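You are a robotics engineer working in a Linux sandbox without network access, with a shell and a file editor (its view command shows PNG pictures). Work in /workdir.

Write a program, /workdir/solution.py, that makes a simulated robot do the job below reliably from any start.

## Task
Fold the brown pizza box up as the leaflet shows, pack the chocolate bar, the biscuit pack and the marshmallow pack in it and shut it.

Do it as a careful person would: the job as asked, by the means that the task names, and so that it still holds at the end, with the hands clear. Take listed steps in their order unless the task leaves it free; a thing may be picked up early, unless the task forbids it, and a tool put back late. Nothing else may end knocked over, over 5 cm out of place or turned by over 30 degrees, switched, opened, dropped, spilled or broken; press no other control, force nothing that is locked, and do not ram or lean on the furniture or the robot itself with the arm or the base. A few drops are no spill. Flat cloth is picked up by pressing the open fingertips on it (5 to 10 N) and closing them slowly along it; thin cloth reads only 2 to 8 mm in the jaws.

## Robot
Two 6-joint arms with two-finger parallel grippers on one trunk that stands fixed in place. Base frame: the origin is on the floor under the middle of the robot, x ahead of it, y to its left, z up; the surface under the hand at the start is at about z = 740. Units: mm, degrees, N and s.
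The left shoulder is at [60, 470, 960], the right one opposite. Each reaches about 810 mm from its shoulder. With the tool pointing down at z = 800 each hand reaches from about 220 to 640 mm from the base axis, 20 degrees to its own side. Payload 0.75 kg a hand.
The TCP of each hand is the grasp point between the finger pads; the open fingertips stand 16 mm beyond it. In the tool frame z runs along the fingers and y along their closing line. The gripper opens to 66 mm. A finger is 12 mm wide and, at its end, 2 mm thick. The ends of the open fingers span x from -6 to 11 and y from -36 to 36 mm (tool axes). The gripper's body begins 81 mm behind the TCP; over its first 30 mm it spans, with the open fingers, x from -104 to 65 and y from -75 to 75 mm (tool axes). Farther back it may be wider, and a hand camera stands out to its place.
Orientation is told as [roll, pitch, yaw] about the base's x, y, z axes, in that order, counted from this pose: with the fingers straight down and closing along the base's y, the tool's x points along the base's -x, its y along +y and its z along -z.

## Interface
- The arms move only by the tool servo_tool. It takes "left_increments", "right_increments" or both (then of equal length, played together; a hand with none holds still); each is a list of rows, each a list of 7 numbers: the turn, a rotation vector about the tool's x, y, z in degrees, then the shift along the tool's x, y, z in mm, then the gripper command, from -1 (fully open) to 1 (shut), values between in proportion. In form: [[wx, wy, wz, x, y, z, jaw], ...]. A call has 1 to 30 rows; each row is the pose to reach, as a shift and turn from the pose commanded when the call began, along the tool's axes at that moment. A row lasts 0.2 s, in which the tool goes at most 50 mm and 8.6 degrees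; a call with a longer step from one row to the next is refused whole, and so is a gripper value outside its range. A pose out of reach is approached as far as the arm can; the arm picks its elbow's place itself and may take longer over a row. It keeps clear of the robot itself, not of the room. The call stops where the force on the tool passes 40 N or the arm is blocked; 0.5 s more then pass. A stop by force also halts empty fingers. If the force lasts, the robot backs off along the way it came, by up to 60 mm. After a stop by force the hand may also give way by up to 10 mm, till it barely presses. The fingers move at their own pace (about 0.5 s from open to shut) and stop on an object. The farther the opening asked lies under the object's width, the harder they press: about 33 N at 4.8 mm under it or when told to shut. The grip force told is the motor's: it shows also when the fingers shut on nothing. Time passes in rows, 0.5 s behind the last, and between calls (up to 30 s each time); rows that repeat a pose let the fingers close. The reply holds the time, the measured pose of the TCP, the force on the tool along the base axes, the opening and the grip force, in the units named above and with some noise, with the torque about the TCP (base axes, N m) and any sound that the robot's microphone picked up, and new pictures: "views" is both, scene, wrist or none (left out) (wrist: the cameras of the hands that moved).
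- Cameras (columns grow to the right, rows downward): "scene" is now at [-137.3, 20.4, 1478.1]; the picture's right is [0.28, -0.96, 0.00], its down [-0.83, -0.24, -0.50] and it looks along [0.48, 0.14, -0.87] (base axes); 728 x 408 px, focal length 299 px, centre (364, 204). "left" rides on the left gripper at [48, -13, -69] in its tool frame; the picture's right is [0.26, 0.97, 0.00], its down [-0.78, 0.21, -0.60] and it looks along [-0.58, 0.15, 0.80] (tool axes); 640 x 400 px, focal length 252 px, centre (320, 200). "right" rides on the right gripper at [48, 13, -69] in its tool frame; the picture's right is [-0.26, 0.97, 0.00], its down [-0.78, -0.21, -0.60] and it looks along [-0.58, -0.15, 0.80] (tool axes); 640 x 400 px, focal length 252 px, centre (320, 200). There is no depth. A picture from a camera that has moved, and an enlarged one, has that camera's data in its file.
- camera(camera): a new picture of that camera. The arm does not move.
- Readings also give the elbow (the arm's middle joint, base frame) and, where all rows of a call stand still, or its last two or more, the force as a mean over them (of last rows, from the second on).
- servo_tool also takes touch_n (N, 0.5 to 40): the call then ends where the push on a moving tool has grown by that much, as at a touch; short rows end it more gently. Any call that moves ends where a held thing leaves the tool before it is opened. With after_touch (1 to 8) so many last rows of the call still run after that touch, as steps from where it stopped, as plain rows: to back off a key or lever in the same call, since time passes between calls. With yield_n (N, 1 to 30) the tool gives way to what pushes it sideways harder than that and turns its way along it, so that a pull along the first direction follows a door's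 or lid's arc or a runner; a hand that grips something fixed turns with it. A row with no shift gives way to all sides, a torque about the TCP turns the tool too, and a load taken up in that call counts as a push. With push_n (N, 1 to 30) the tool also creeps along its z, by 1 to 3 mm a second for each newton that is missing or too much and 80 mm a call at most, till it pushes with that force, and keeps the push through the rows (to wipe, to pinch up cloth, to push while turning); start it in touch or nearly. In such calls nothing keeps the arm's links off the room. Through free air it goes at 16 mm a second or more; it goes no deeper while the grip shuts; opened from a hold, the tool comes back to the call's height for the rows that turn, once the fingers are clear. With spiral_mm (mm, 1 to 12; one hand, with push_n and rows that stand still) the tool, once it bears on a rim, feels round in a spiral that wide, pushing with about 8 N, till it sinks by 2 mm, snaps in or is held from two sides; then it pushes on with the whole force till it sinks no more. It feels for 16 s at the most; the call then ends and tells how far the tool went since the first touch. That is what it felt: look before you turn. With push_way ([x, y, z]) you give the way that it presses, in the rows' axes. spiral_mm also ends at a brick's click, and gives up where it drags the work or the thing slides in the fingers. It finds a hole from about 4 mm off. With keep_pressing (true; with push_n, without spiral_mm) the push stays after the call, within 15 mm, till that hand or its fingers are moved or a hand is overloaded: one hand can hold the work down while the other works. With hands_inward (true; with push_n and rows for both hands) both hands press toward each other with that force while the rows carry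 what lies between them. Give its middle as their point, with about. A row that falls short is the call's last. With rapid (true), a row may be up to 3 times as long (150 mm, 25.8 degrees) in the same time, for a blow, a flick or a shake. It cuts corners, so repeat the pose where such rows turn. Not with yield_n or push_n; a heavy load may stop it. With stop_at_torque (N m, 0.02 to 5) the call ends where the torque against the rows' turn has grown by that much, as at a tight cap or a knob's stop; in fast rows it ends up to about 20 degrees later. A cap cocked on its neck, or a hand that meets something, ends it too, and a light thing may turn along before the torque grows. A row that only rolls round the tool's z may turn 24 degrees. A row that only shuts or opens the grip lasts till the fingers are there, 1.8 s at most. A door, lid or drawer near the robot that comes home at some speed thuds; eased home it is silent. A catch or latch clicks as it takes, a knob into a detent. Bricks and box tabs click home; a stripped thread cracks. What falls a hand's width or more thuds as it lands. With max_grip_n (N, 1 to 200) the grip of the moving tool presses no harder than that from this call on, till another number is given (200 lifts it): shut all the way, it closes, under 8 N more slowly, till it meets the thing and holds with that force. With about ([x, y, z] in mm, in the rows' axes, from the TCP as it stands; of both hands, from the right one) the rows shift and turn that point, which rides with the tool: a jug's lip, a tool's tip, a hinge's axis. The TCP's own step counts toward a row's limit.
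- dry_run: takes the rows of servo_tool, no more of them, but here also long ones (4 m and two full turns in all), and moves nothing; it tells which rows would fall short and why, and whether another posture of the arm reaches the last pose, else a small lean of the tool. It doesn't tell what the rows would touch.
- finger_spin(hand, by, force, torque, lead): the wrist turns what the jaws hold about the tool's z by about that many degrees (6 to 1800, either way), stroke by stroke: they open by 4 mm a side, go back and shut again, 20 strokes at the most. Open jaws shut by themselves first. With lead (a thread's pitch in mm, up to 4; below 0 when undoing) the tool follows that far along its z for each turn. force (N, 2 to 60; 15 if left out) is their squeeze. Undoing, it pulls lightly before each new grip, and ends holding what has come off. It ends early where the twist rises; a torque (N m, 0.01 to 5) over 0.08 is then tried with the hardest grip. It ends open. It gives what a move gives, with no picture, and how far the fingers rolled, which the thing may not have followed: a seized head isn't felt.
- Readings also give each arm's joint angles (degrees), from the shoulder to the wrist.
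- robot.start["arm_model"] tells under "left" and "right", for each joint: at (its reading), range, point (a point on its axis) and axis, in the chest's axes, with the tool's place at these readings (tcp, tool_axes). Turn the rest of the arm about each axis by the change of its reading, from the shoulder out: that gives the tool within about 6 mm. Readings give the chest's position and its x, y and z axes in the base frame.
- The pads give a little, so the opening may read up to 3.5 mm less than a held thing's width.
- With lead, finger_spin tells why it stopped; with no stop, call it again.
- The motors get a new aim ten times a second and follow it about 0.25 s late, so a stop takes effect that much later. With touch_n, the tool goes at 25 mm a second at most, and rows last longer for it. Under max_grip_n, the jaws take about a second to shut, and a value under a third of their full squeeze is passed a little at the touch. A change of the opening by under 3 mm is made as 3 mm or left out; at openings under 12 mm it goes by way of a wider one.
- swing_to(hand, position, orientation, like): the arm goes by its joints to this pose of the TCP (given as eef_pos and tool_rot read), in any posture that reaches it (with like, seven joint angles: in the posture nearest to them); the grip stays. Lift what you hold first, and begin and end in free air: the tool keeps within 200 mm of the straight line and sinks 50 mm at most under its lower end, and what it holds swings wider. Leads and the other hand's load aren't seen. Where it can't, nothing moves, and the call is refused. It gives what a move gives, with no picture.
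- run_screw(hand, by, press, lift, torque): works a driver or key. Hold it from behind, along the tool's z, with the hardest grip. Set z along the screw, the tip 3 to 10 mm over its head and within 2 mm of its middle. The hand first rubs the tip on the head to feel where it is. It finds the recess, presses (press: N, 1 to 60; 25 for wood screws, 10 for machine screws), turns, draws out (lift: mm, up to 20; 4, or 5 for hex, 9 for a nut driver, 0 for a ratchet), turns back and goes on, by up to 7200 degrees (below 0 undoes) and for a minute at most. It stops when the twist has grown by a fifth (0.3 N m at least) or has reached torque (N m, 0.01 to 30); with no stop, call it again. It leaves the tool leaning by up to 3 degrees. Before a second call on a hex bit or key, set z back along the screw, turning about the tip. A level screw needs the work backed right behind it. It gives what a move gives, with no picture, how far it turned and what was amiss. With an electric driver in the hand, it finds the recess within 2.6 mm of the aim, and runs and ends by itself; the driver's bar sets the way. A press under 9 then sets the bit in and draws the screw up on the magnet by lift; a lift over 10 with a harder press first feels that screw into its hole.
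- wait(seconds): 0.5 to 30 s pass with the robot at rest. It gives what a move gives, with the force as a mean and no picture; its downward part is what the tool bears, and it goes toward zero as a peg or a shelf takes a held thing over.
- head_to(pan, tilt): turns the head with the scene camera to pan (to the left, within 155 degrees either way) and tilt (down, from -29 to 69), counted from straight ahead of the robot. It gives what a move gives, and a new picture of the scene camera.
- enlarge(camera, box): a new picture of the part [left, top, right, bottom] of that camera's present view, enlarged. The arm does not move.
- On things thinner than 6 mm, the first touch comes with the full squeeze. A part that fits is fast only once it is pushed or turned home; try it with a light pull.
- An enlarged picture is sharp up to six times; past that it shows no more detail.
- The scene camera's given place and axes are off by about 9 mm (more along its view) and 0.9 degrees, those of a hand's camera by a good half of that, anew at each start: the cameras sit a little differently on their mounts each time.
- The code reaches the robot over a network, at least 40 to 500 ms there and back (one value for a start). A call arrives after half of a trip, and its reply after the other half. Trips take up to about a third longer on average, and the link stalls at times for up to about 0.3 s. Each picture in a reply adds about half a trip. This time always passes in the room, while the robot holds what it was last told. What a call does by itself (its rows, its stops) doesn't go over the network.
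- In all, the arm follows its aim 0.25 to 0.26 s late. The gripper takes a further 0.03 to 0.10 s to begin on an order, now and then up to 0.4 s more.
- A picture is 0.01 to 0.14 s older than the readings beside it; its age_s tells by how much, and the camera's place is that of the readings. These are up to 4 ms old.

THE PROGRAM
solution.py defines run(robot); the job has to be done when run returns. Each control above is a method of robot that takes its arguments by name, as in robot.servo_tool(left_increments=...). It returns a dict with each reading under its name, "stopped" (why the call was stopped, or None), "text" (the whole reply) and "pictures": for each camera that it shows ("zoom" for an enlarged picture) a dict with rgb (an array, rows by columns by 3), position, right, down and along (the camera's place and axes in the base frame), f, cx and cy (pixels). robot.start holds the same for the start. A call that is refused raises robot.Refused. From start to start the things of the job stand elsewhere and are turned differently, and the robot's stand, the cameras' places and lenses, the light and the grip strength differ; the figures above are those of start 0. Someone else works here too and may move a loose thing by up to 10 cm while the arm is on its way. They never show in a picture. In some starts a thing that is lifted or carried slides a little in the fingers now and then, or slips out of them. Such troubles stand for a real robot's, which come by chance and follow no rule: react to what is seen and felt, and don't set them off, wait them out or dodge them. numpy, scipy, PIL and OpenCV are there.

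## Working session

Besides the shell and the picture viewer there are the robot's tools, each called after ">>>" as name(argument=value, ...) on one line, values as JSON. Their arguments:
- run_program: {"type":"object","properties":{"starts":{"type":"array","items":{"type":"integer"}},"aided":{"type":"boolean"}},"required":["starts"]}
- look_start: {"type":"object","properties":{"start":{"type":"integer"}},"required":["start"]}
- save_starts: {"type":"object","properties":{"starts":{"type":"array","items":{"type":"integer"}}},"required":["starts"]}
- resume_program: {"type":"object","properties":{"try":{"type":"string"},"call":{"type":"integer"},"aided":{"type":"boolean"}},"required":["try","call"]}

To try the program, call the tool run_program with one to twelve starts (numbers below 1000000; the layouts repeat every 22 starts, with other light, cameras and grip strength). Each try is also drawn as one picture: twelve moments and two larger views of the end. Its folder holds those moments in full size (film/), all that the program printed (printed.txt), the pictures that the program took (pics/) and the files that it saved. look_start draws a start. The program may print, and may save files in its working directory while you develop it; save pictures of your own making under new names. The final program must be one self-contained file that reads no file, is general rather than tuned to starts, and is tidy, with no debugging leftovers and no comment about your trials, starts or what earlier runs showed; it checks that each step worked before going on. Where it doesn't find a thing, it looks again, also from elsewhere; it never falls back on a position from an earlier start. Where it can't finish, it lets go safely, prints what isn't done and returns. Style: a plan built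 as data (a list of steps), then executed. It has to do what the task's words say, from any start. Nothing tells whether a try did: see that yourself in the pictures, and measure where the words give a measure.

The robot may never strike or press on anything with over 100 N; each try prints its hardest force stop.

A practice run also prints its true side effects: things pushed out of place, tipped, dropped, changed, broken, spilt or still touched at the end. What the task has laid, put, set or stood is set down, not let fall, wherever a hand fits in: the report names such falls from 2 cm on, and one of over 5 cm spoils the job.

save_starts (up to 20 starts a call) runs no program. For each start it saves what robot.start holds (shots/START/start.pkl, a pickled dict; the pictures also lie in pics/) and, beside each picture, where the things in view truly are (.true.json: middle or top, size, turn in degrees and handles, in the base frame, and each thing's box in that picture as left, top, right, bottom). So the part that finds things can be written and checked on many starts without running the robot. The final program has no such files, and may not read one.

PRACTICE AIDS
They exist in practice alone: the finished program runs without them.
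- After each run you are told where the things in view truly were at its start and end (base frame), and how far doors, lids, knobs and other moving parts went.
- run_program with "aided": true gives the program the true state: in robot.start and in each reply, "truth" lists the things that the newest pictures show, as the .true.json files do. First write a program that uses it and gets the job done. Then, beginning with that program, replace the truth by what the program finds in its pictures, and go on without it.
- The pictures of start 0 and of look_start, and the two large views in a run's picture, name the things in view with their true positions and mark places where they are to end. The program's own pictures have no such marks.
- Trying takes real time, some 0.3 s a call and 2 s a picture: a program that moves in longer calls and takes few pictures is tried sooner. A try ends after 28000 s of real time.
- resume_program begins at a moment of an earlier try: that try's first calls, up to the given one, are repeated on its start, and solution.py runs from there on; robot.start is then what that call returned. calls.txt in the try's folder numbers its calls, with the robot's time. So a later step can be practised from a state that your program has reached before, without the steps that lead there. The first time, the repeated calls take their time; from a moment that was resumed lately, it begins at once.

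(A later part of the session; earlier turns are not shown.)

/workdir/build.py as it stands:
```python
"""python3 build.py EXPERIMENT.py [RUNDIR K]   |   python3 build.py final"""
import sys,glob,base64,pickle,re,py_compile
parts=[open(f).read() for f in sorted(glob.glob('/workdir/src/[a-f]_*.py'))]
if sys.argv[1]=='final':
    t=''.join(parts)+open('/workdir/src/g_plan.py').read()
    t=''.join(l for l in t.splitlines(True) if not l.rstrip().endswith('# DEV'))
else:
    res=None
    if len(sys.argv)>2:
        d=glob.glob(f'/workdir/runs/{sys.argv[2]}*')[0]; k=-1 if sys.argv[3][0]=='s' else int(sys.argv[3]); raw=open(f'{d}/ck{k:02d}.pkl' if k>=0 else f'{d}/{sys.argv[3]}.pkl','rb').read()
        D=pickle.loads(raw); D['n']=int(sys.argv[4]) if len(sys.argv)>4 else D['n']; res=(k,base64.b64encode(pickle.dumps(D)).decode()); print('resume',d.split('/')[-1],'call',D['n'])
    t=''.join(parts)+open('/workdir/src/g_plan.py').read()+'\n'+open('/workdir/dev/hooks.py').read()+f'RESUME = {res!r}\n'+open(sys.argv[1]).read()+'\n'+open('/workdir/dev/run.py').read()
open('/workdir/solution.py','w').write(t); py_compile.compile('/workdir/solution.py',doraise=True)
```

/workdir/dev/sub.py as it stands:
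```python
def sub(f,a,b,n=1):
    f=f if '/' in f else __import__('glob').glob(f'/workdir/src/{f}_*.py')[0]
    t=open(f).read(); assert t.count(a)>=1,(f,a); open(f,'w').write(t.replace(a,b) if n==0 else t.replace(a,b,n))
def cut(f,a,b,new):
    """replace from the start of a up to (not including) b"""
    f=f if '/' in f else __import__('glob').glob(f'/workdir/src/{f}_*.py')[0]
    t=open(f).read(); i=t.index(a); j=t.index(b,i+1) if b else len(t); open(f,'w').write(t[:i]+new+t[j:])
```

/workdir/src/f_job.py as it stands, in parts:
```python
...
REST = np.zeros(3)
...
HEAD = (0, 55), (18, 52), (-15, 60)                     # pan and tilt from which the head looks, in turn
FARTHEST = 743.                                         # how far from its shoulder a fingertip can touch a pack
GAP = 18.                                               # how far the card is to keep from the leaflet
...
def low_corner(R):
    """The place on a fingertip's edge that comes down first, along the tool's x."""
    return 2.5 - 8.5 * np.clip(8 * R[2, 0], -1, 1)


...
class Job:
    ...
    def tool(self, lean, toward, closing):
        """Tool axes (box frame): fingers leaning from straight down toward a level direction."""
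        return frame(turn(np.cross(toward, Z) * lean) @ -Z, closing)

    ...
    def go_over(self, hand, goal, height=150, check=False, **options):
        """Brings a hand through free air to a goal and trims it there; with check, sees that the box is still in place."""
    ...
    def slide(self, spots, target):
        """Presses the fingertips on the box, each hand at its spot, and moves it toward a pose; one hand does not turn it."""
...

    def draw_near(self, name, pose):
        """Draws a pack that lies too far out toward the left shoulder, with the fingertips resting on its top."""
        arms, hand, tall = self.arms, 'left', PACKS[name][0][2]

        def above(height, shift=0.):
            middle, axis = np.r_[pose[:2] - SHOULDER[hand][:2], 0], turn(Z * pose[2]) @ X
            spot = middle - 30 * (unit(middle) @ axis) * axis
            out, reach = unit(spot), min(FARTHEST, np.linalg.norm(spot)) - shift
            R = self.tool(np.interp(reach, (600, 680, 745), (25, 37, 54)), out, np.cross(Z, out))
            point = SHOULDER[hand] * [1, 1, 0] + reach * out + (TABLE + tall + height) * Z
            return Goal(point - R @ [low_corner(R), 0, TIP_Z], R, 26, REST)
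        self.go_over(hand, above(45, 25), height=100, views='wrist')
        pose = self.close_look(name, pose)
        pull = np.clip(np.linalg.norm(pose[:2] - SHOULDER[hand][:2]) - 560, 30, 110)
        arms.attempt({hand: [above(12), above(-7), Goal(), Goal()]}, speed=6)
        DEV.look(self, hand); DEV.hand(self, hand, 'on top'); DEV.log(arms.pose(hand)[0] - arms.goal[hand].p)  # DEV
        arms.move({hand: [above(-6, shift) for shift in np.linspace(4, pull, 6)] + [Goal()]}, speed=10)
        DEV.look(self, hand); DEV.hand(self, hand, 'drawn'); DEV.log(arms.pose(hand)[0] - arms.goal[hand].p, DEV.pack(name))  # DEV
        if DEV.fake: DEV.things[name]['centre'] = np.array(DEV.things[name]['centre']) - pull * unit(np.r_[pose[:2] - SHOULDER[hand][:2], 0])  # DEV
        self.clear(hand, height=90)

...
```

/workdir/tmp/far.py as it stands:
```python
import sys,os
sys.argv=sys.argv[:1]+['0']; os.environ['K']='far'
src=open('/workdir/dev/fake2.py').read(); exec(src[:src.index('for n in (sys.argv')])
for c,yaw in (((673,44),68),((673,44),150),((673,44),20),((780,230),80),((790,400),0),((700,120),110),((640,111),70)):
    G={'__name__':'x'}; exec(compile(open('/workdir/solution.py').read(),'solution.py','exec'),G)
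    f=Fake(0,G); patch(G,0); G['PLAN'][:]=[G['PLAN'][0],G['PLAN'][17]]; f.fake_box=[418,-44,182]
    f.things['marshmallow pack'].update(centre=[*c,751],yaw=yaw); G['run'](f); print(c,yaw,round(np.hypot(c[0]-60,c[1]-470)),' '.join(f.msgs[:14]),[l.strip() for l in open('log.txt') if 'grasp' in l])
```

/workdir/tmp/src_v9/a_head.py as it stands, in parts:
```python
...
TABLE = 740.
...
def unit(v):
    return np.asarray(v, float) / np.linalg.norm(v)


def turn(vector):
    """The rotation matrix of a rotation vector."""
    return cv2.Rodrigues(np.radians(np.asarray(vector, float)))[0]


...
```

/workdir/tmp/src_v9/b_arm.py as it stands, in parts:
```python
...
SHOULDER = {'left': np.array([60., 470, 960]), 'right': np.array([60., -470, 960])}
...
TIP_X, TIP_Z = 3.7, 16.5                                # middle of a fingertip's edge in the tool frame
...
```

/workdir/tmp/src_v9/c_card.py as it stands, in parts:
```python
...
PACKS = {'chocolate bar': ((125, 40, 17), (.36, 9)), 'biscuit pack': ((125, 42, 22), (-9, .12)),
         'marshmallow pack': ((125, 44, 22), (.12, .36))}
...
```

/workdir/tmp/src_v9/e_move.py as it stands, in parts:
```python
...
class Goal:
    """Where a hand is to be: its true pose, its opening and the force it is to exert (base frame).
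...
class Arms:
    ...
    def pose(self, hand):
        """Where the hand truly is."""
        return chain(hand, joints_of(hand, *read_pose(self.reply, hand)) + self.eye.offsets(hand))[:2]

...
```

```bash
cd /workdir; cat > tmp/e.py <<'E'
exec(open('dev/sub.py').read())
cut('f','    def draw_near(','        self.go_over(hand, above(45','''    def draw_near(self, name, pose):
        """Draws a pack that lies too far out toward the left shoulder, with the fingertips resting on its top:
        at its middle if they reach so far. Leaning by more than 43 degrees, they would slide."""
        arms, hand, tall = self.arms, 'left', PACKS[name][0][2]

        def above(height, shift=0.):
            along = np.linspace(-45, 45, 7)
            spots = np.r_[pose[:2] - SHOULDER[hand][:2], 0] + along[:, None] * (turn(Z * pose[2]) @ X)
            spot = spots[(np.maximum(np.linalg.norm(spots, axis=1), FARTHEST - 10) + abs(along) / 10).argmin()]
            out, reach = unit(spot), min(FARTHEST, np.linalg.norm(spot)) - shift
            R = self.tool(np.interp(reach, (600, 680, FARTHEST), (25, 37, 42.5)), out, np.cross(Z, out))
            point = SHOULDER[hand] * [1, 1, 0] + reach * out + (TABLE + tall + height) * Z
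            return Goal(point - R @ [low_corner(R), 0, TIP_Z], R, 26, REST)
''')
sub('f','above(12), above(-7), Goal(), Goal()]','above(12), above(-6), Goal(), Goal()]')
sub('f','[above(-6, shift) for shift in np.linspace(4, pull, 6)]','[above(-5, shift) for shift in np.linspace(12, pull, 5)]')
sub('f','FARTHEST = 743.','FARTHEST = 727.')
E
python3 tmp/e.py; python3 build.py dev/all.py; python3 tmp/far.py; python3 build.py dev/all.py 093_start74 16
```

```text
(673, 44) 68 746 5l:sh69 7l:sh68 ['3 grasp (30, -1) 3.5', '10 grasp (30, -1) 1.84', '17 grasp (20, 1) 0.72']
(673, 44) 150 746  ['3 grasp (40, 1) 1.79', '10 grasp (30, 1) 0.75']
(673, 44) 20 746 5l:sh68 ['3 grasp (45, -1) 2.67', '10 grasp (35, 1) 1.19', '17 grasp (25, 1) 0.67']
(780, 230) 80 759 5l:sh69 7l:sh68 ['3 grasp (0, 1) 3.77', '10 grasp (0, 1) 2.1', '17 grasp (20, 1) 0.78']
(790, 400) 0 733 5l:sh67 ['3 grasp (45, 1) 1.5', '10 grasp (25, 1) 0.72']
(700, 120) 110 729  ['3 grasp (45, -1) 1.96', '10 grasp (35, -1) 0.82']
(640, 111) 70 682  ['3 grasp (25, -1) 2.55', '10 grasp (25, -1) 0.89']
resume 093_start74 call 575
```

>>> resume_program(try="093_start74", call=575, aided=true)

```text
start 74: the program ran to its end; ended at 1365 s after 68 calls; force stops 0; side effects: none; picture: runs/101_start74/film.png
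truly, at the start (base frame, mm): brown pizza box middle [353.0, -161.0, 741.0], turned 155.0 degrees; chocolate bar middle [606.0, 248.0, 748.0], turned -171.0 degrees; brown pizza box inside top [352.0, -163.0, 743.0], turned 155.0 degrees; biscuit pack middle [466.0, 71.0, 751.0], turned -35.0 degrees; marshmallow pack middle [650.0, 111.0, 751.0], turned -110.0 degrees; brown pizza box right front ear middle [298.0, -1.0, 741.0], turned to -0.0 degrees (shut 90.0, open 0.0); brown pizza box inner wall middle [428.0, 2.0, 741.0], turned to -0.0 degrees (shut 90.0, open 0.0); brown pizza box wall top middle [416.0, -24.0, 741.0], turned to -0.0 degrees (shut 90.0, open 0.0); brown pizza box front wall middle [404.0, -50.0, 741.0], turned to -0.0 degrees (shut 90.0, open 0.0); brown pizza box right side middle [247.0, -112.0, 741.0], turned to 0.0 degrees (shut 90.0, open 0.0); brown pizza box back wall middle [302.0, -272.0, 741.0], turned to -0.0 degrees (shut 90.0, open 0.0); brown pizza box left side middle [460.0, -210.0, 741.0], turned to 0.0 degrees (shut 90.0, open 0.0); brown pizza box left back ear middle [408.0, -321.0, 741.0], turned to 0.0 degrees (shut 90.0, open 0.0); brown pizza box left front ear middle [511.0, -99.0, 741.0], turned to -0.0 degrees (shut 90.0, open 0.0); brown pizza box lid middle [253.0, -379.0, 741.0], turned to 0.0 degrees (shut 90.0, open 0.0); brown pizza box left lid wing middle [349.0, -427.0, 741.0], turned to 0.0 degrees (shut 90.0, open 0.0)
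truly, at the end (base frame, mm): brown pizza box middle [424.0, -22.0, 741.0], turned 178.0 degrees; box leaflet middle [628.0, -396.0, 873.0], turned -133.0 degrees; brown pizza box wall top middle [427.0, 72.0, 793.0], turned to 88.5 degrees (shut 90.0, open 0.0); brown pizza box front wall middle [427.0, 75.0, 767.0], turned to 89.4 degrees (shut 90.0, open 0.0); brown pizza box inner wall middle [427.0, 68.0, 768.0], turned to 90.7 degrees (shut 90.0, open 0.0); brown pizza box lid flap middle [427.0, 63.0, 770.0], turned to 86.9 degrees (shut 90.0, open 0.0); brown pizza box back wall middle [422.0, -119.0, 767.0], turned to 87.6 degrees (shut 90.0, open 0.0)
truly, parts that move: brown pizza box right front ear turns from 90 (shut) to 0 (open) degrees: -0 at the start, -0 to 89.6 on the way, 89.6 at the end; brown pizza box inner wall turns from 90 (shut) to 0 (open) degrees: -0 at the start, -0 to 90.7 on the way, 90.7 at the end; brown pizza box wall top turns from 90 (shut) to 0 (open) degrees: -0 at the start, -0 to 88.6 on the way, 88.5 at the end; brown pizza box front wall turns from 90 (shut) to 0 (open) degrees: -0 at the start, -0 to 89.4 on the way, 89.4 at the end; brown pizza box right side turns from 90 (shut) to 0 (open) degrees: 0 at the start, 0 to 89.1 on the way, 89.1 at the end; brown pizza box back wall turns from 90 (shut) to 0 (open) degrees: -0 at the start, -0 to 90.5 on the way, 87.6 at the end; brown pizza box left side turns from 90 (shut) to 0 (open) degrees: 0 at the start, 0 to 89.9 on the way, 89.9 at the end; brown pizza box left back ear turns from 90 (shut) to 0 (open) degrees: 0 at the start, 0 to 89.6 on the way, 89.5 at the end
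```

```bash
cd /workdir; ./L 101 0 999 150 | grep -v guided | head -48
```

```text
0 TEXT ['4.64 times; it has an f, cx and cy of its own']
576 == 17 pack the marshmallow pack t 1223.5
577 pack marshmallow pack [672.6 38.2 67.7] 0.94 [673. 44. -109.]
577 grasp (30, -1) 3.54
578 near [670.1 38.5 250.5] 1.0 [673. 44. -109.]
580 on top l [-239 -118 21] [-251 -141 21] F [9 -6 5] w 25.5 g 0.1
580 [1.5 -1.1 5.1]
582 drawn l [-143 -169 21] [-155 -192 21] F [-6 4 0] w 25.5 g 0.1
582 [2.1 -2.3 4.4] [581. 100. -110.]
584 pack marshmallow pack [579.2 95.2 70.4] 0.76 [580. 101. -109.]
584 grasp (40, -1) 1.79
585 near [577. 95. 250.8] 0.97 [580. 101. -109.]
587 on top l [-137 -124 22] [-151 -146 22] F [3 -2 3] w 25.5 g 0.1
587 [0.8 1.5 5.7]
589 drawn l [-70 -166 22] [-84 -188 22] F [-6 4 0] w 25.5 g 0.1
589 [0.5 1. 4.5] [537. 138. -86.]
591 pack marshmallow pack [535. 134.9 91.4] 0.9 [537. 138. -86.]
591 grasp (25, -1) 0.67
592 near [535.1 130.9 274.2] 0.88 [537. 138. -86.]
593 near [535.1 130.9 274.2] 0.87 [537. 138. -86.]
595 gripped l [-120 -169 6] [-77 -164 6] F [2 0 1] w 43.2 g 5.1
596 above l [28 3 108] [71 3 107] F [-1 1 0] w 43.2 g 5.1
597 poor hand fit 0.0
599 down l [24 2 18] [68 2 17] F [4 -5 8] w 43.2 g 4.3
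602 packed [45. -1.2 13. ] 89.0 0
602 inside marshmallow pack 0.94
602 ck17 box [422.3 -29.5 178.2] 0.78 [427.0, -24.0, 741.0] 179.0 0 back 21~1/23 lid 0~1/-2 flap 53~0/51 rbe 83~2/82 rw 100~3/100 lbe 87~0/85 lw 100~0
602 == 18 shut the lid and tuck its flap in t 1291.3
605 style (50, 1) [21.1 0. 130. ]
608 over r [-36 -6 114] [30 -6 114] F [4 4 1] w 66.0 g 0.0 back 90.5 lid 58.2 flap 51.0 rw 99.8 lw 100.3
610 swung box [422. -27.6 177.9] 0.9 [426.0, -23.0, 741.0] 178.0 0 lid 58~1/59 flap 53~1/51 rbe 83~2/82 rw 100~3/100 lbe 87~0/85 lw 100~0/100
613 taken l [-3 -66 146] [-3 -91 121] F [1 -2 1] w 35.0 g 0.0 back 89.8 lid 63.2 flap 62.0
619 box [421.9 -28.2 177.9] 0.97 [426.0, -23.0, 741.0] 178.0 0 back 86~1/85 lid 71~1/72 flap 73~1/72 rbe 83~2/89 rw 100~3/100 lbe 87~0/89 lw 100~0/100
622 box [421.7 -28.1 178. ] 0.97 [426.0, -23.0, 741.0] 178.0 0 back 87~0/86 lid 71~1/71 flap 86~8/89 rbe 83~2/89 rw 100~3/100 lbe 87~0/89 lw 100~0/100
625 box [421.7 -28.1 178. ] 0.98 [426.0, -23.0, 741.0] 178.0 0 back 87~0/86 lid 75~1/76 flap 97~8/94 rbe 83~2/89 rw 100~3/100 lbe 87~0/89 lw 100~0/100
628 box [421.6 -28.1 178. ] 0.98 [426.0, -23.0, 741.0] 178.0 0 back 88~0/86 lid 75~1/76 flap 97~8/107 rbe 83~2/89 rw 100~3/100 lbe 87~0/89 lw 100~0/10
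636 rolled l [1 -57 76] [1 -111 55] F [-1 1 0] w 57.8 g 0.0 back 87.0 lid 85.9 flap 91.0 rw 99.7 lw 100.3
638 pressed l [1 -62 54] [0 -115 33] F [1 -2 0] w 57.8 g 0.1 back 87.6 lid 92.8 flap 86.9 rw 99.6 lw 100.1
643 box [420.2 -26.9 178. ] 0.97 [424.0, -22.0, 741.0] 178.0 0 back 89~0/88 lid 90~0/93 flap 90~3/87 rbe 84~1/90 rw 100~3/100 lbe 87~0/90 lw 100~0/100
643 ck18 box [420.2 -26.9 178. ] 0.97 [424.0, -22.0, 741.0] 178.0 0 back 89~0/88 lid 90~0/93 flap 90~3/87 rbe 84~1/90 rw 100~3/100 lbe 87~0/90 lw 100~
643 END t 1365.3
```

```bash
cd /workdir && cp -r src tmp/src_v10 && ls src dev && wc -l src/*.py && cat dev/all.py && cat build.py
```

```text
dev:
all.py
body.py
cal1.py
cal2.py
cal3.py
e1.py
e10.py
e11.py
e12.py
e13.py
e14.py
e15.py
e2.py
e3.py
e4.py
e5.py
e6.py
e7.py
e8.py
e9.py
fake.py
fake2.py
fake8.py
fake9.py
hooks.py
ident.py
kin.py
lib0.py
lib1.py
m.py
mkset.py
model.py
mont.py
off.py
packs.py
pry.py
run.py
sub.py
t.py
t1.py
ti.py
ti0.py
tp.py
tq.py
trace.py
tuck.py
vis0.py
x1.py
x2.py
x3.py
x4.py
x5.py
x6.py
x7.py
x75.py
x77.py
x78.py
x8.py
x85.py
x86.py
x9.py
x90.py
x94.py
x99.py

src:
a_head.py
b_arm.py
c_card.py
d_eye.py
e_move.py
f_job.py
g_plan.py
    49 src/a_head.py
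    65 src/b_arm.py
   104 src/c_card.py
   402 src/d_eye.py
   138 src/e_move.py
  1065 src/f_job.py
    54 src/g_plan.py
  1877 total

"""python3 build.py EXPERIMENT.py [RUNDIR K]   |   python3 build.py final"""
import sys,glob,base64,pickle,re,py_compile
parts=[open(f).read() for f in sorted(glob.glob('/workdir/src/[a-f]_*.py'))]
if sys.argv[1]=='final':
    t=''.join(parts)+open('/workdir/src/g_plan.py').read()
    t=''.join(l for l in t.splitlines(True) if not l.rstrip().endswith('# DEV'))
else:
    res=None
    if len(sys.argv)>2:
        d=glob.glob(f'/workdir/runs/{sys.argv[2]}*')[0]; k=-1 if sys.argv[3][0]=='s' else int(sys.argv[3]); raw=open(f'{d}/ck{k:02d}.pkl' if k>=0 else f'{d}/{sys.argv[3]}.pkl','rb').read()
        D=pickle.loads(raw); D['n']=int(sys.argv[4]) if len(sys.argv)>4 else D['n']; res=(k,base64.b64encode(pickle.dumps(D)).decode()); print('resume',d.split('/')[-1],'call',D['n'])
    t=''.join(parts)+open('/workdir/src/g_plan.py').read()+'\n'+open('/workdir/dev/hooks.py').read()+f'RESUME = {res!r}\n'+open(sys.argv[1]).read()+'\n'+open('/workdir/dev/run.py').read()
open('/workdir/solution.py','w').write(t); py_compile.compile('/workdir/solution.py',doraise=True)
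```

```bash
cd /workdir && cat src/a_head.py src/b_arm.py src/c_card.py src/e_move.py src/g_plan.py
```

```text
"""Folds a pizza box from its flat blank, packs three packs in it and shuts it.

Lengths are in mm, angles in degrees, forces in N. The box frame has its origin on the table under the
middle of the box's floor, Y toward the lid, X toward the box's right side and Z up.
"""
import re
from itertools import product

import cv2
import numpy as np
from scipy.spatial.transform import Rotation

TABLE = 740.
HANDS = ('left', 'right')
X, Y, Z = np.eye(3)


class Failed(Exception):
    """A step could not be done."""


class Stopped(Failed):
    """A move ended early."""


def unit(v):
    return np.asarray(v, float) / np.linalg.norm(v)


def turn(vector):
    """The rotation matrix of a rotation vector."""
    return cv2.Rodrigues(np.radians(np.asarray(vector, float)))[0]


def turn_of(R):
    return np.degrees(Rotation.from_matrix(R).as_rotvec())


def frame(z, y):
    """Tool axes with the fingers along z, closing as nearly along y as that allows."""
    z = unit(z)
    y = unit(y - z * (y @ z))
    return np.c_[np.cross(y, z), y, z]


def wrap(angle):
    return (angle + 180) % 360 - 180


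# ---------------------------------------------------------------------------------------------- arms

SHOULDER = {'left': np.array([60., 470, 960]), 'right': np.array([60., -470, 960])}
PLATE = 170., 880.                                      # front edge and top of the plate that bears the arms
UPPER_ARM, FOREARM, HAND = 305.9, 300., 199.8
DOWN = np.diag([-1., 1, -1])
FLANGE = np.array([[0., 0, 1], [0, 1, 0], [-1, 0, 0]])
STIFFNESS = np.array([3.2, 7., 4.6, 1.1, 1.9, .6])      # N m per degree
PLAY = np.array([.13, .71, .37, .12, .16, .15])         # how far friction keeps each joint behind its aim
TIP_X, TIP_Z = 3.7, 16.5                                # middle of a fingertip's edge in the tool frame


def joints_of(hand, p, R):
    """Joint angles of the elbow-up posture."""
    W = p - HAND * R[:, 2] - SHOULDER[hand]
    D = min(np.linalg.norm(W), UPPER_ARM + FOREARM - 1)
    rise = np.arctan2(W[2], np.hypot(*W[:2])) + np.arccos((UPPER_ARM ** 2 + D * D - FOREARM ** 2) / (2 * UPPER_ARM * D))
    bend = np.arccos((D * D - UPPER_ARM ** 2 - FOREARM ** 2) / (2 * UPPER_ARM * FOREARM))
    q = np.degrees([np.arctan2(W[1], W[0]), -rise, bend])
    Q = (turn(Z * q[0]) @ turn(Y * (q[1] + q[2]))).T @ R @ FLANGE.T
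    wrist = [np.arctan2(Q[1, 0], -Q[2, 0]), np.arccos(np.clip(Q[0, 0], -1, 1)), np.arctan2(Q[0, 1], Q[0, 2])]
    return np.r_[q, np.degrees(wrist)]


def chain(hand, q):
    """The tool's place and axes, and a point and the axis of each joint."""
    p, R, points, axes = SHOULDER[hand], np.eye(3), [], []
    for angle, axis, length in zip(q, (Z, Y, Y, X, Y, X), (0, UPPER_ARM, FOREARM, 0, 0, HAND)):
        R = R @ turn(axis * angle)
        points.append(p)
        axes.append(R @ axis)
        p = p + length * R[:, 0]
    return p, R @ FLANGE, np.array(points), np.array(axes)


def block(low, high):
    return np.array([[x, y, z] for x in (low[0], high[0]) for y in (low[1], high[1]) for z in (low[2], high[2])], float)


def gripper_blocks(lens):
    return [block((-32, -75, -115), (28, 75, -81)), block((-32, -30, -230), (32, 30, -115)),
            block((-108, -24, -150), (-30, 24, -98)), block((30, lens - 12, -100), (66, lens + 12, -62))]


PLATE_HULL = block((0, -600, PLATE[1] - 10), (PLATE[0], 600, PLATE[1]))
BLOCKS = {'left': gripper_blocks(-13), 'right': gripper_blocks(13)}
GRIPPER = {hand: np.vstack(BLOCKS[hand]) for hand in HANDS}
SKIN = {hand: np.vstack([(part[:, None] + part).reshape(-1, 3) / 2 for part in BLOCKS[hand]]) for hand in HANDS}


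def arm_hulls(hand, q, width):
    """The arm as convex pieces, each given by its corners (base frame)."""
    p, R, points, _ = chain(hand, q)
    parts = [np.vstack([block((-2, s * width / 2, 17), (9.5, s * (width / 2 + 1), 17)),
                        block((-26, s * width / 2, -81), (35, s * (width / 2 + 28), -45))]) for s in (-1, 1)]
    link = block((-38,) * 3, (38,) * 3)
    return ([part @ R.T + p for part in parts + BLOCKS[hand]]
            + [np.vstack([link + points[k], link + points[k + 1]]) for k in (1, 2)])


def read_pose(reply, hand):
    return (np.array(reply[hand + '_eef_pos'], float),
            Rotation.from_euler('xyz', reply[hand + '_tool_rot'], degrees=True).as_matrix() @ DOWN)


# ------------------------------------------------------------------------------------------ the blank

def mirror(points, sx=1, sy=1):
    return [(x * sx, y * sy) for x, y in points]


def across(*points):
    return list(points) + mirror(points[::-1], -1)


CARD = 3.
SIDES = {'right': 1, 'left': -1}
EAR = [(94.5, 93.2), (141.1, 93.2), (141.1, 132), (131.3, 152.4), (94.5, 152.4)]
WING = [(87.3, 151.5), (103.5, 161), (118.5, 177), (127, 192), (130.5, 207), (130.5, 306.5), (87.3, 323)]
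TAB = [(34, -201), (67.5, -201), (66.5, -206), (35, -206)]
# Each panel: the panel it hangs on, a point of its crease, the way it lies from there, its flat outlines.
# The floor's angle is how far the tray is rocked up about the back wall's crease.
PANELS = {
    'floor': (None, (0, 96.7), (0, -1), [across((93, -96.6), (93, 96.7))]),
    'front': ('floor', (0, -96.6), (0, -1), [across((93.5, -96.6), (93.5, -147.7))]),
    'rim': ('front', (0, -147.7), (0, -1), [across((89.5, -147.7), (89.5, -154.2))]),
    'inner': ('rim', (0, -154.2), (0, -1), [across((89.4, -154.2), (86.8, -202.3)), TAB, mirror(TAB, -1)]),
    'back': ('floor', (0, 96.7), (0, 1), [across((92.5, 96.7), (92.5, 147.5))]),
    'lid': ('back', (0, 147.5), (0, 1), [across((87.3, 147.5), (87.3, 331))]),
    'flap': ('lid', (0, 331), (0, 1), [across((83.2, 331), (71, 372.7))])}
for _side, _sign in SIDES.items():
    PANELS[_side + ' side'] = ('floor', (91.5 * _sign, 0), (_sign, 0),
                               [mirror([(91.5, -93.2), (143, -93.2), (143, 93.2), (91.5, 93.2)], _sign)])
    PANELS[_side + ' front ear'] = (_side + ' side', (0, -93.2), (0, -1), [mirror(EAR, _sign, -1)])
    PANELS[_side + ' back ear'] = (_side + ' side', (0, 93.2), (0, 1), [mirror(EAR, _sign)])
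    PANELS[_side + ' wing'] = ('lid', (87.3 * _sign, 0), (_sign, 0), [mirror(WING, _sign)])
NAMES = list(PANELS)
# A stretch of the cut edge that faces up when a panel stands: its ends on the flat blank.
CUT_EDGES = {}
for _side, _sign in SIDES.items():
    for _part, _ends in (('side', [(143, -85), (143, 85)]), ('front ear', [(141.1, -103), (141.1, -131)]),
                         ('back ear', [(141.1, 103), (141.1, 131)]), ('wing', [(130.5, 210), (130.5, 303)])):
        CUT_EDGES[f'{_side} {_part}'] = mirror(_ends, _sign)
SWING = {name: (-60, 110) for name in NAMES if 'ear' in name} | {'lid': (-25, 95), 'back': (0, 95), 'front': (0, 95), 'rim': (0, 95)}
OUTLINES = [(i, np.array(points, float)) for i, name in enumerate(NAMES) for points in PANELS[name][3]]


def panel_frames(angles):
    """For each panel, the rotation and shift from the flat blank to the box frame (angles: one a panel)."""
    R, t = {None: np.eye(3)}, {None: np.zeros(3)}
    for (name, (parent, crease, way, _)), angle in zip(PANELS.items(), angles):
        crease, fold = np.array([*crease, CARD / 2]), turn(np.array([way[1], -way[0], 0]) * angle)
        R[name], t[name] = R[parent] @ fold, R[parent] @ (crease - fold @ crease) + t[parent]
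    return np.array([R[name] for name in NAMES]), np.array([t[name] for name in NAMES])


def card_hulls(frames):
    return [np.vstack([np.c_[points, np.full(len(points), z)] for z in (0, CARD)]) @ frames[0][i].T + frames[1][i]
            for i, points in OUTLINES]


def edge_samples(step=5.):
    """Points on the edges of both faces of each panel: their panels, flat places and edge directions."""
    rows = []
    for i, points in OUTLINES:
        for a, b in zip(points, np.roll(points, -1, 0)):
            count = max(1, int(np.linalg.norm(b - a) / step))
            rows += [[i, *(a + (k + .5) / count * (b - a)), z, *unit(b - a), 0] for k in range(count) for z in (0, CARD)]
    rows = np.array(rows)
    return rows[:, 0].astype(int), rows[:, 1:4], rows[:, 4:]


EDGE_PANEL, EDGE_POINT, EDGE_WAY = edge_samples()


def place(frames, panels, points):
    return np.einsum('nij,nj->ni', frames[0][panels], points) + frames[1][panels]


def on_panel(name, point, angles):
    """Where a point of the flat blank lies when the creases named stand at these angles."""
    return place(panel_frames([angles.get(k, 0.) for k in NAMES]), [NAMES.index(name)], np.array([point], float))[0]


# Each pack: its length, width and height, and the range of its hue (blue over red, counted from the card's).
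PACKS = {'chocolate bar': ((125, 40, 17), (.36, 9)), 'biscuit pack': ((125, 42, 22), (-9, .12)),
         'marshmallow pack': ((125, 44, 22), (.12, .36))}


def pack_hull(name, pose, height=0.):
    length, width, tall = PACKS[name][0]
    return block((-length / 2, -width / 2, 0), (length / 2, width / 2, tall)) @ turn(Z * pose[2]).T + [*pose[:2], TABLE + height]


def finger_samples():
    """Points on the outline of the open fingertips (tool frame), edge directions and points inside."""
    rows = []
    for s in (-1, 1):
        near, far = np.array([8.8, 33.3 * s, 17.]), np.array([-1.5, 33.3 * s, 17.])
        for start, way, spots in ((near, far - near, np.linspace(.2, .8, 6)),
                                  (far, np.array([-.14, 0, -1]), np.linspace(2, 10, 5)),
                                  (near, np.array([.2, .46 * s, -1]), np.linspace(2, 14, 7))):
            rows += [[start + u * way, unit(way), (near + far) / 2 - 10 * Z] for u in spots]
    return np.array(rows).transpose(1, 0, 2)


FINGER_POINT, FINGER_WAY, FINGER_INSIDE = finger_samples()


# --------------------------------------------------------------------------------------------- moving

OPEN = 66.


def limited(last, pose):
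    """The pose, or as much of the way to it as one row can go."""
    step, twist = pose[0] - last[0], turn_of(pose[1] @ last[1].T)
    share = 1 / max(1, np.linalg.norm(step) / 49, np.linalg.norm(twist) / 8.4)
    return last[0] + share * step, turn(share * twist) @ last[1]


class Goal:
    """Where a hand is to be: its true pose, its opening and the force it is to exert (base frame).

    What is left out stays as it was. A goal marked free is reached by the joints instead of on a line.
    """

    def __init__(self, p=None, R=None, width=None, push=None, free=False):
        self.p, self.R, self.width, self.push, self.free = p, R, width, push, free

    def after(self, last):
        return Goal(*[getattr(last, k) if getattr(self, k) is None else getattr(self, k)
                      for k in ('p', 'R', 'width', 'push')], self.free)


class Arms:
    """Moves the hands to true poses, allowing for joint offsets, joint friction and softness."""

    def __init__(self, robot, eye):
        self.robot, self.eye, self.reply = robot, eye, robot.start
        self.goal, self.sent, self.q, self.way, self.clicks = {}, {}, {}, {}, 0
        for hand in HANDS:
            self.take_over(hand, min(OPEN, self.width(hand)))

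    def call(self, name, **arguments):
        reply = getattr(self.robot, name)(**arguments)
        DEV.called(reply)  # DEV
        if 'left_eef_pos' in reply:
            self.reply = reply
            self.clicks += ''.join(re.findall('heard.*', reply['text'])).count('click')
        return reply

    def width(self, hand):
        return self.reply[hand + '_grip_width']

    def grip(self, hand):
        return self.reply[hand + '_grasp_force']

    def force(self, hand):
        return np.array(self.reply[hand + '_contact_force'], float)

    def torque(self, hand):
        return np.array(self.reply[hand + '_wrist_torque'], float)

    def pose(self, hand):
        """Where the hand truly is."""
        return chain(hand, joints_of(hand, *read_pose(self.reply, hand)) + self.eye.offsets(hand))[:2]

    def take_over(self, hand, width):
        """Starts afresh from where the hand is read to be."""
        self.sent[hand] = read_pose(self.reply, hand)
        self.q[hand], self.way[hand] = joints_of(hand, *self.sent[hand]), np.zeros(6)
        self.goal[hand] = Goal(*self.pose(hand), width, np.zeros(3))

    def trim(self, hand):
        """In free air: takes what the hand lies off its goal into the next move."""
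        if DEV.fake: return  # DEV
        (p, R), (p_goal, R_goal) = read_pose(self.reply, hand), chain(hand, self.q[hand])[:2]
        self.sent[hand] = (self.sent[hand][0] + .8 * (p - p_goal), turn(.8 * turn_of(R @ R_goal.T)) @ self.sent[hand][1])

    def rows(self, hand, goals, speed, spin):
        rows, last = [], self.goal[hand]
        for goal in goals:
            goal = goal.after(last)
            if goal.free:
                qa, qb = joints_of(hand, last.p, last.R), joints_of(hand, goal.p, goal.R)

                def between(u):
                    return chain(hand, qa + u * (qb - qa))[:2]
            else:
                def between(u):
                    return last.p + u * (goal.p - last.p), turn(u * turn_of(goal.R @ last.R.T)) @ last.R
            poses = [between(u) for u in np.linspace(0, 1, 9)]
            count = 8 * max(max(np.linalg.norm(b[0] - a[0]) / speed, np.linalg.norm(turn_of(b[1] @ a[1].T)) / spin)
                            for a, b in zip(poses, poses[1:]))
            count = max(1, int(np.ceil(max(count, np.linalg.norm(goal.push - last.push) / 7) - 1e-3)))
            rows += [Goal(*between(u), goal.width, last.push + u * (goal.push - last.push))
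                     for u in np.arange(1, count + 1) / count]
            last = goal
        return rows

    def command(self, hand, goal):
        """The pose to ask for, so that the hand comes to its goal."""
        q = joints_of(hand, goal.p, goal.R) - self.eye.offsets(hand)
        self.way[hand] = np.clip(self.way[hand] * (not goal.push.any()) + wrap(q - self.q[hand]) / .1, -1, 1)
        self.q[hand] = q
        if DEV.fake: return goal.p, goal.R  # DEV
        p, _, points, axes = chain(hand, q)
        lead = PLAY * self.way[hand] + np.cross(axes, p - points) @ goal.push / 1000 / STIFFNESS
        lead[1] -= .23 + .0031 * (np.linalg.norm((p - SHOULDER[hand])[:2]) - 450)
        lead[4] -= .12
        return chain(hand, q + lead)[:2]

    def move(self, paths, speed=28., spin=6.5, views=None, carrying=False, **options):
        """Takes each hand named through its goals; a hand that presses on something keeps pressing."""
        paths = {hand: self.rows(hand, goals, speed, spin) for hand, goals in paths.items()}
        paths.update({hand: [goal] for hand, goal in self.goal.items() if hand not in paths and goal.push.any()})
        count = max(map(len, paths.values()))
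        for first in range(0, count, 30):
            arguments = dict(options, views=views) if views and first + 30 >= count else dict(options)
            for hand, rows in paths.items():
                (p0, R0), increments = self.sent[hand], []
                for k in range(first, min(count, first + 30)):
                    self.goal[hand] = goal = rows[min(k, len(rows) - 1)]
                    self.sent[hand] = p, R = limited(self.sent[hand], self.command(hand, goal))
                    increments.append(np.r_[turn_of(R0.T @ R), R0.T @ (p - p0), 1 - 2 * goal.width / OPEN].tolist())
                arguments[hand + '_increments'] = increments
            reply = self.call('servo_tool', **arguments)
            trouble = reply['stopped'] or ''.join(re.findall('.*out of reach.*', reply['text']))
            if trouble:
                row = re.search(r'row (\d+)', trouble)
                done = first + (int(row[1]) if row else 0)
                rest = {hand: rows[min(done, len(rows) - 1):] for hand, rows in paths.items()}
                for hand in paths:
                    self.take_over(hand, rest[hand][0].width)
                if carrying or not row or 'held thing' not in trouble:
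                    raise Stopped(f'a move ended early: {trouble}')
                return self.move(rest, speed, spin, views, **options)
        return reply

    def attempt(self, paths, **options):
        """A move that may well be stopped; tells whether it ran to its end."""
        try:
            return bool(self.move(paths, **options))
        except Stopped:
            return False



# ------------------------------------------------------------------------------------------- the plan

CLOSE, NEAR = (10, 14, 3.5), (14, 20, 20)               # how near its station the box has to be: x, y, yaw
TRIES = 4
TRIES = 3  # DEV
# Each step: what it does, how near its station the box is brought first (None: left where it is), action, arguments.
PLAN = [
    ('find the blank', None, Job.survey, ()),
    ('find where the hands truly are', None, Job.calibrate, ()),
    ('make room for the box', None, Job.make_room, ()),
    ('stand the right side up', CLOSE, Job.stand_side, ('right',)),
    ('stand the left side up', CLOSE, Job.stand_side, ('left',)),
    ('fold the right front ear in', CLOSE, Job.fold_ear, ('right', -1)),
    ('fold the left front ear in', CLOSE, Job.fold_ear, ('left', -1)),
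    ('fold the right back ear in', CLOSE, Job.fold_ear, ('right', 1)),
    ('fold the left back ear in', CLOSE, Job.fold_ear, ('left', 1)),
    ('raise the front wall', CLOSE, Job.raise_front, ()),
    ('roll the inner wall over and lock its tabs', None, Job.roll_inner, ()),
    ('crease the back wall and fold the flap', CLOSE, Job.raise_back, ()),
    ('fold the left wing', CLOSE, Job.stand_wing, ('left',)),
    ('fold the right wing', CLOSE, Job.stand_wing, ('right',)),
    ('raise the back wall', CLOSE, Job.lift_lid, ()),
    ('pack the chocolate bar', NEAR, Job.pack, ('chocolate bar', -42, 0)),
    ('pack the biscuit pack', None, Job.pack, ('biscuit pack', 20, -27)),
    ('pack the marshmallow pack', None, Job.pack, ('marshmallow pack', 51, -4)),
    ('shut the lid and tuck its flap in', None, Job.shut, ())]


def perform(robot, job, words, slack, action, arguments):
    """Does a step; after a failure the hands withdraw, the box is looked at anew and the step begins again."""
    for attempt in range(TRIES):
        try:
            if attempt and job.overview:
                job.recheck(*job.eye.limp)
            if slack:
                job.drag(np.array(slack) / (1.4 if attempt else 1))
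            action(job, *arguments)
            return True
        except (Failed, robot.Refused) as trouble:
            print(f'{words}: {trouble}')
            DEV.trouble(job)  # DEV
            job.withdraw()
    return False


def run(robot):
    job = Job(robot)
    for k, step in enumerate(PLAN):
        if not perform(robot, job, *step):
            print('Not done:', '; '.join(words for words, *_ in PLAN[k:]))
            return
    print('The box is folded, packed and shut.')
```

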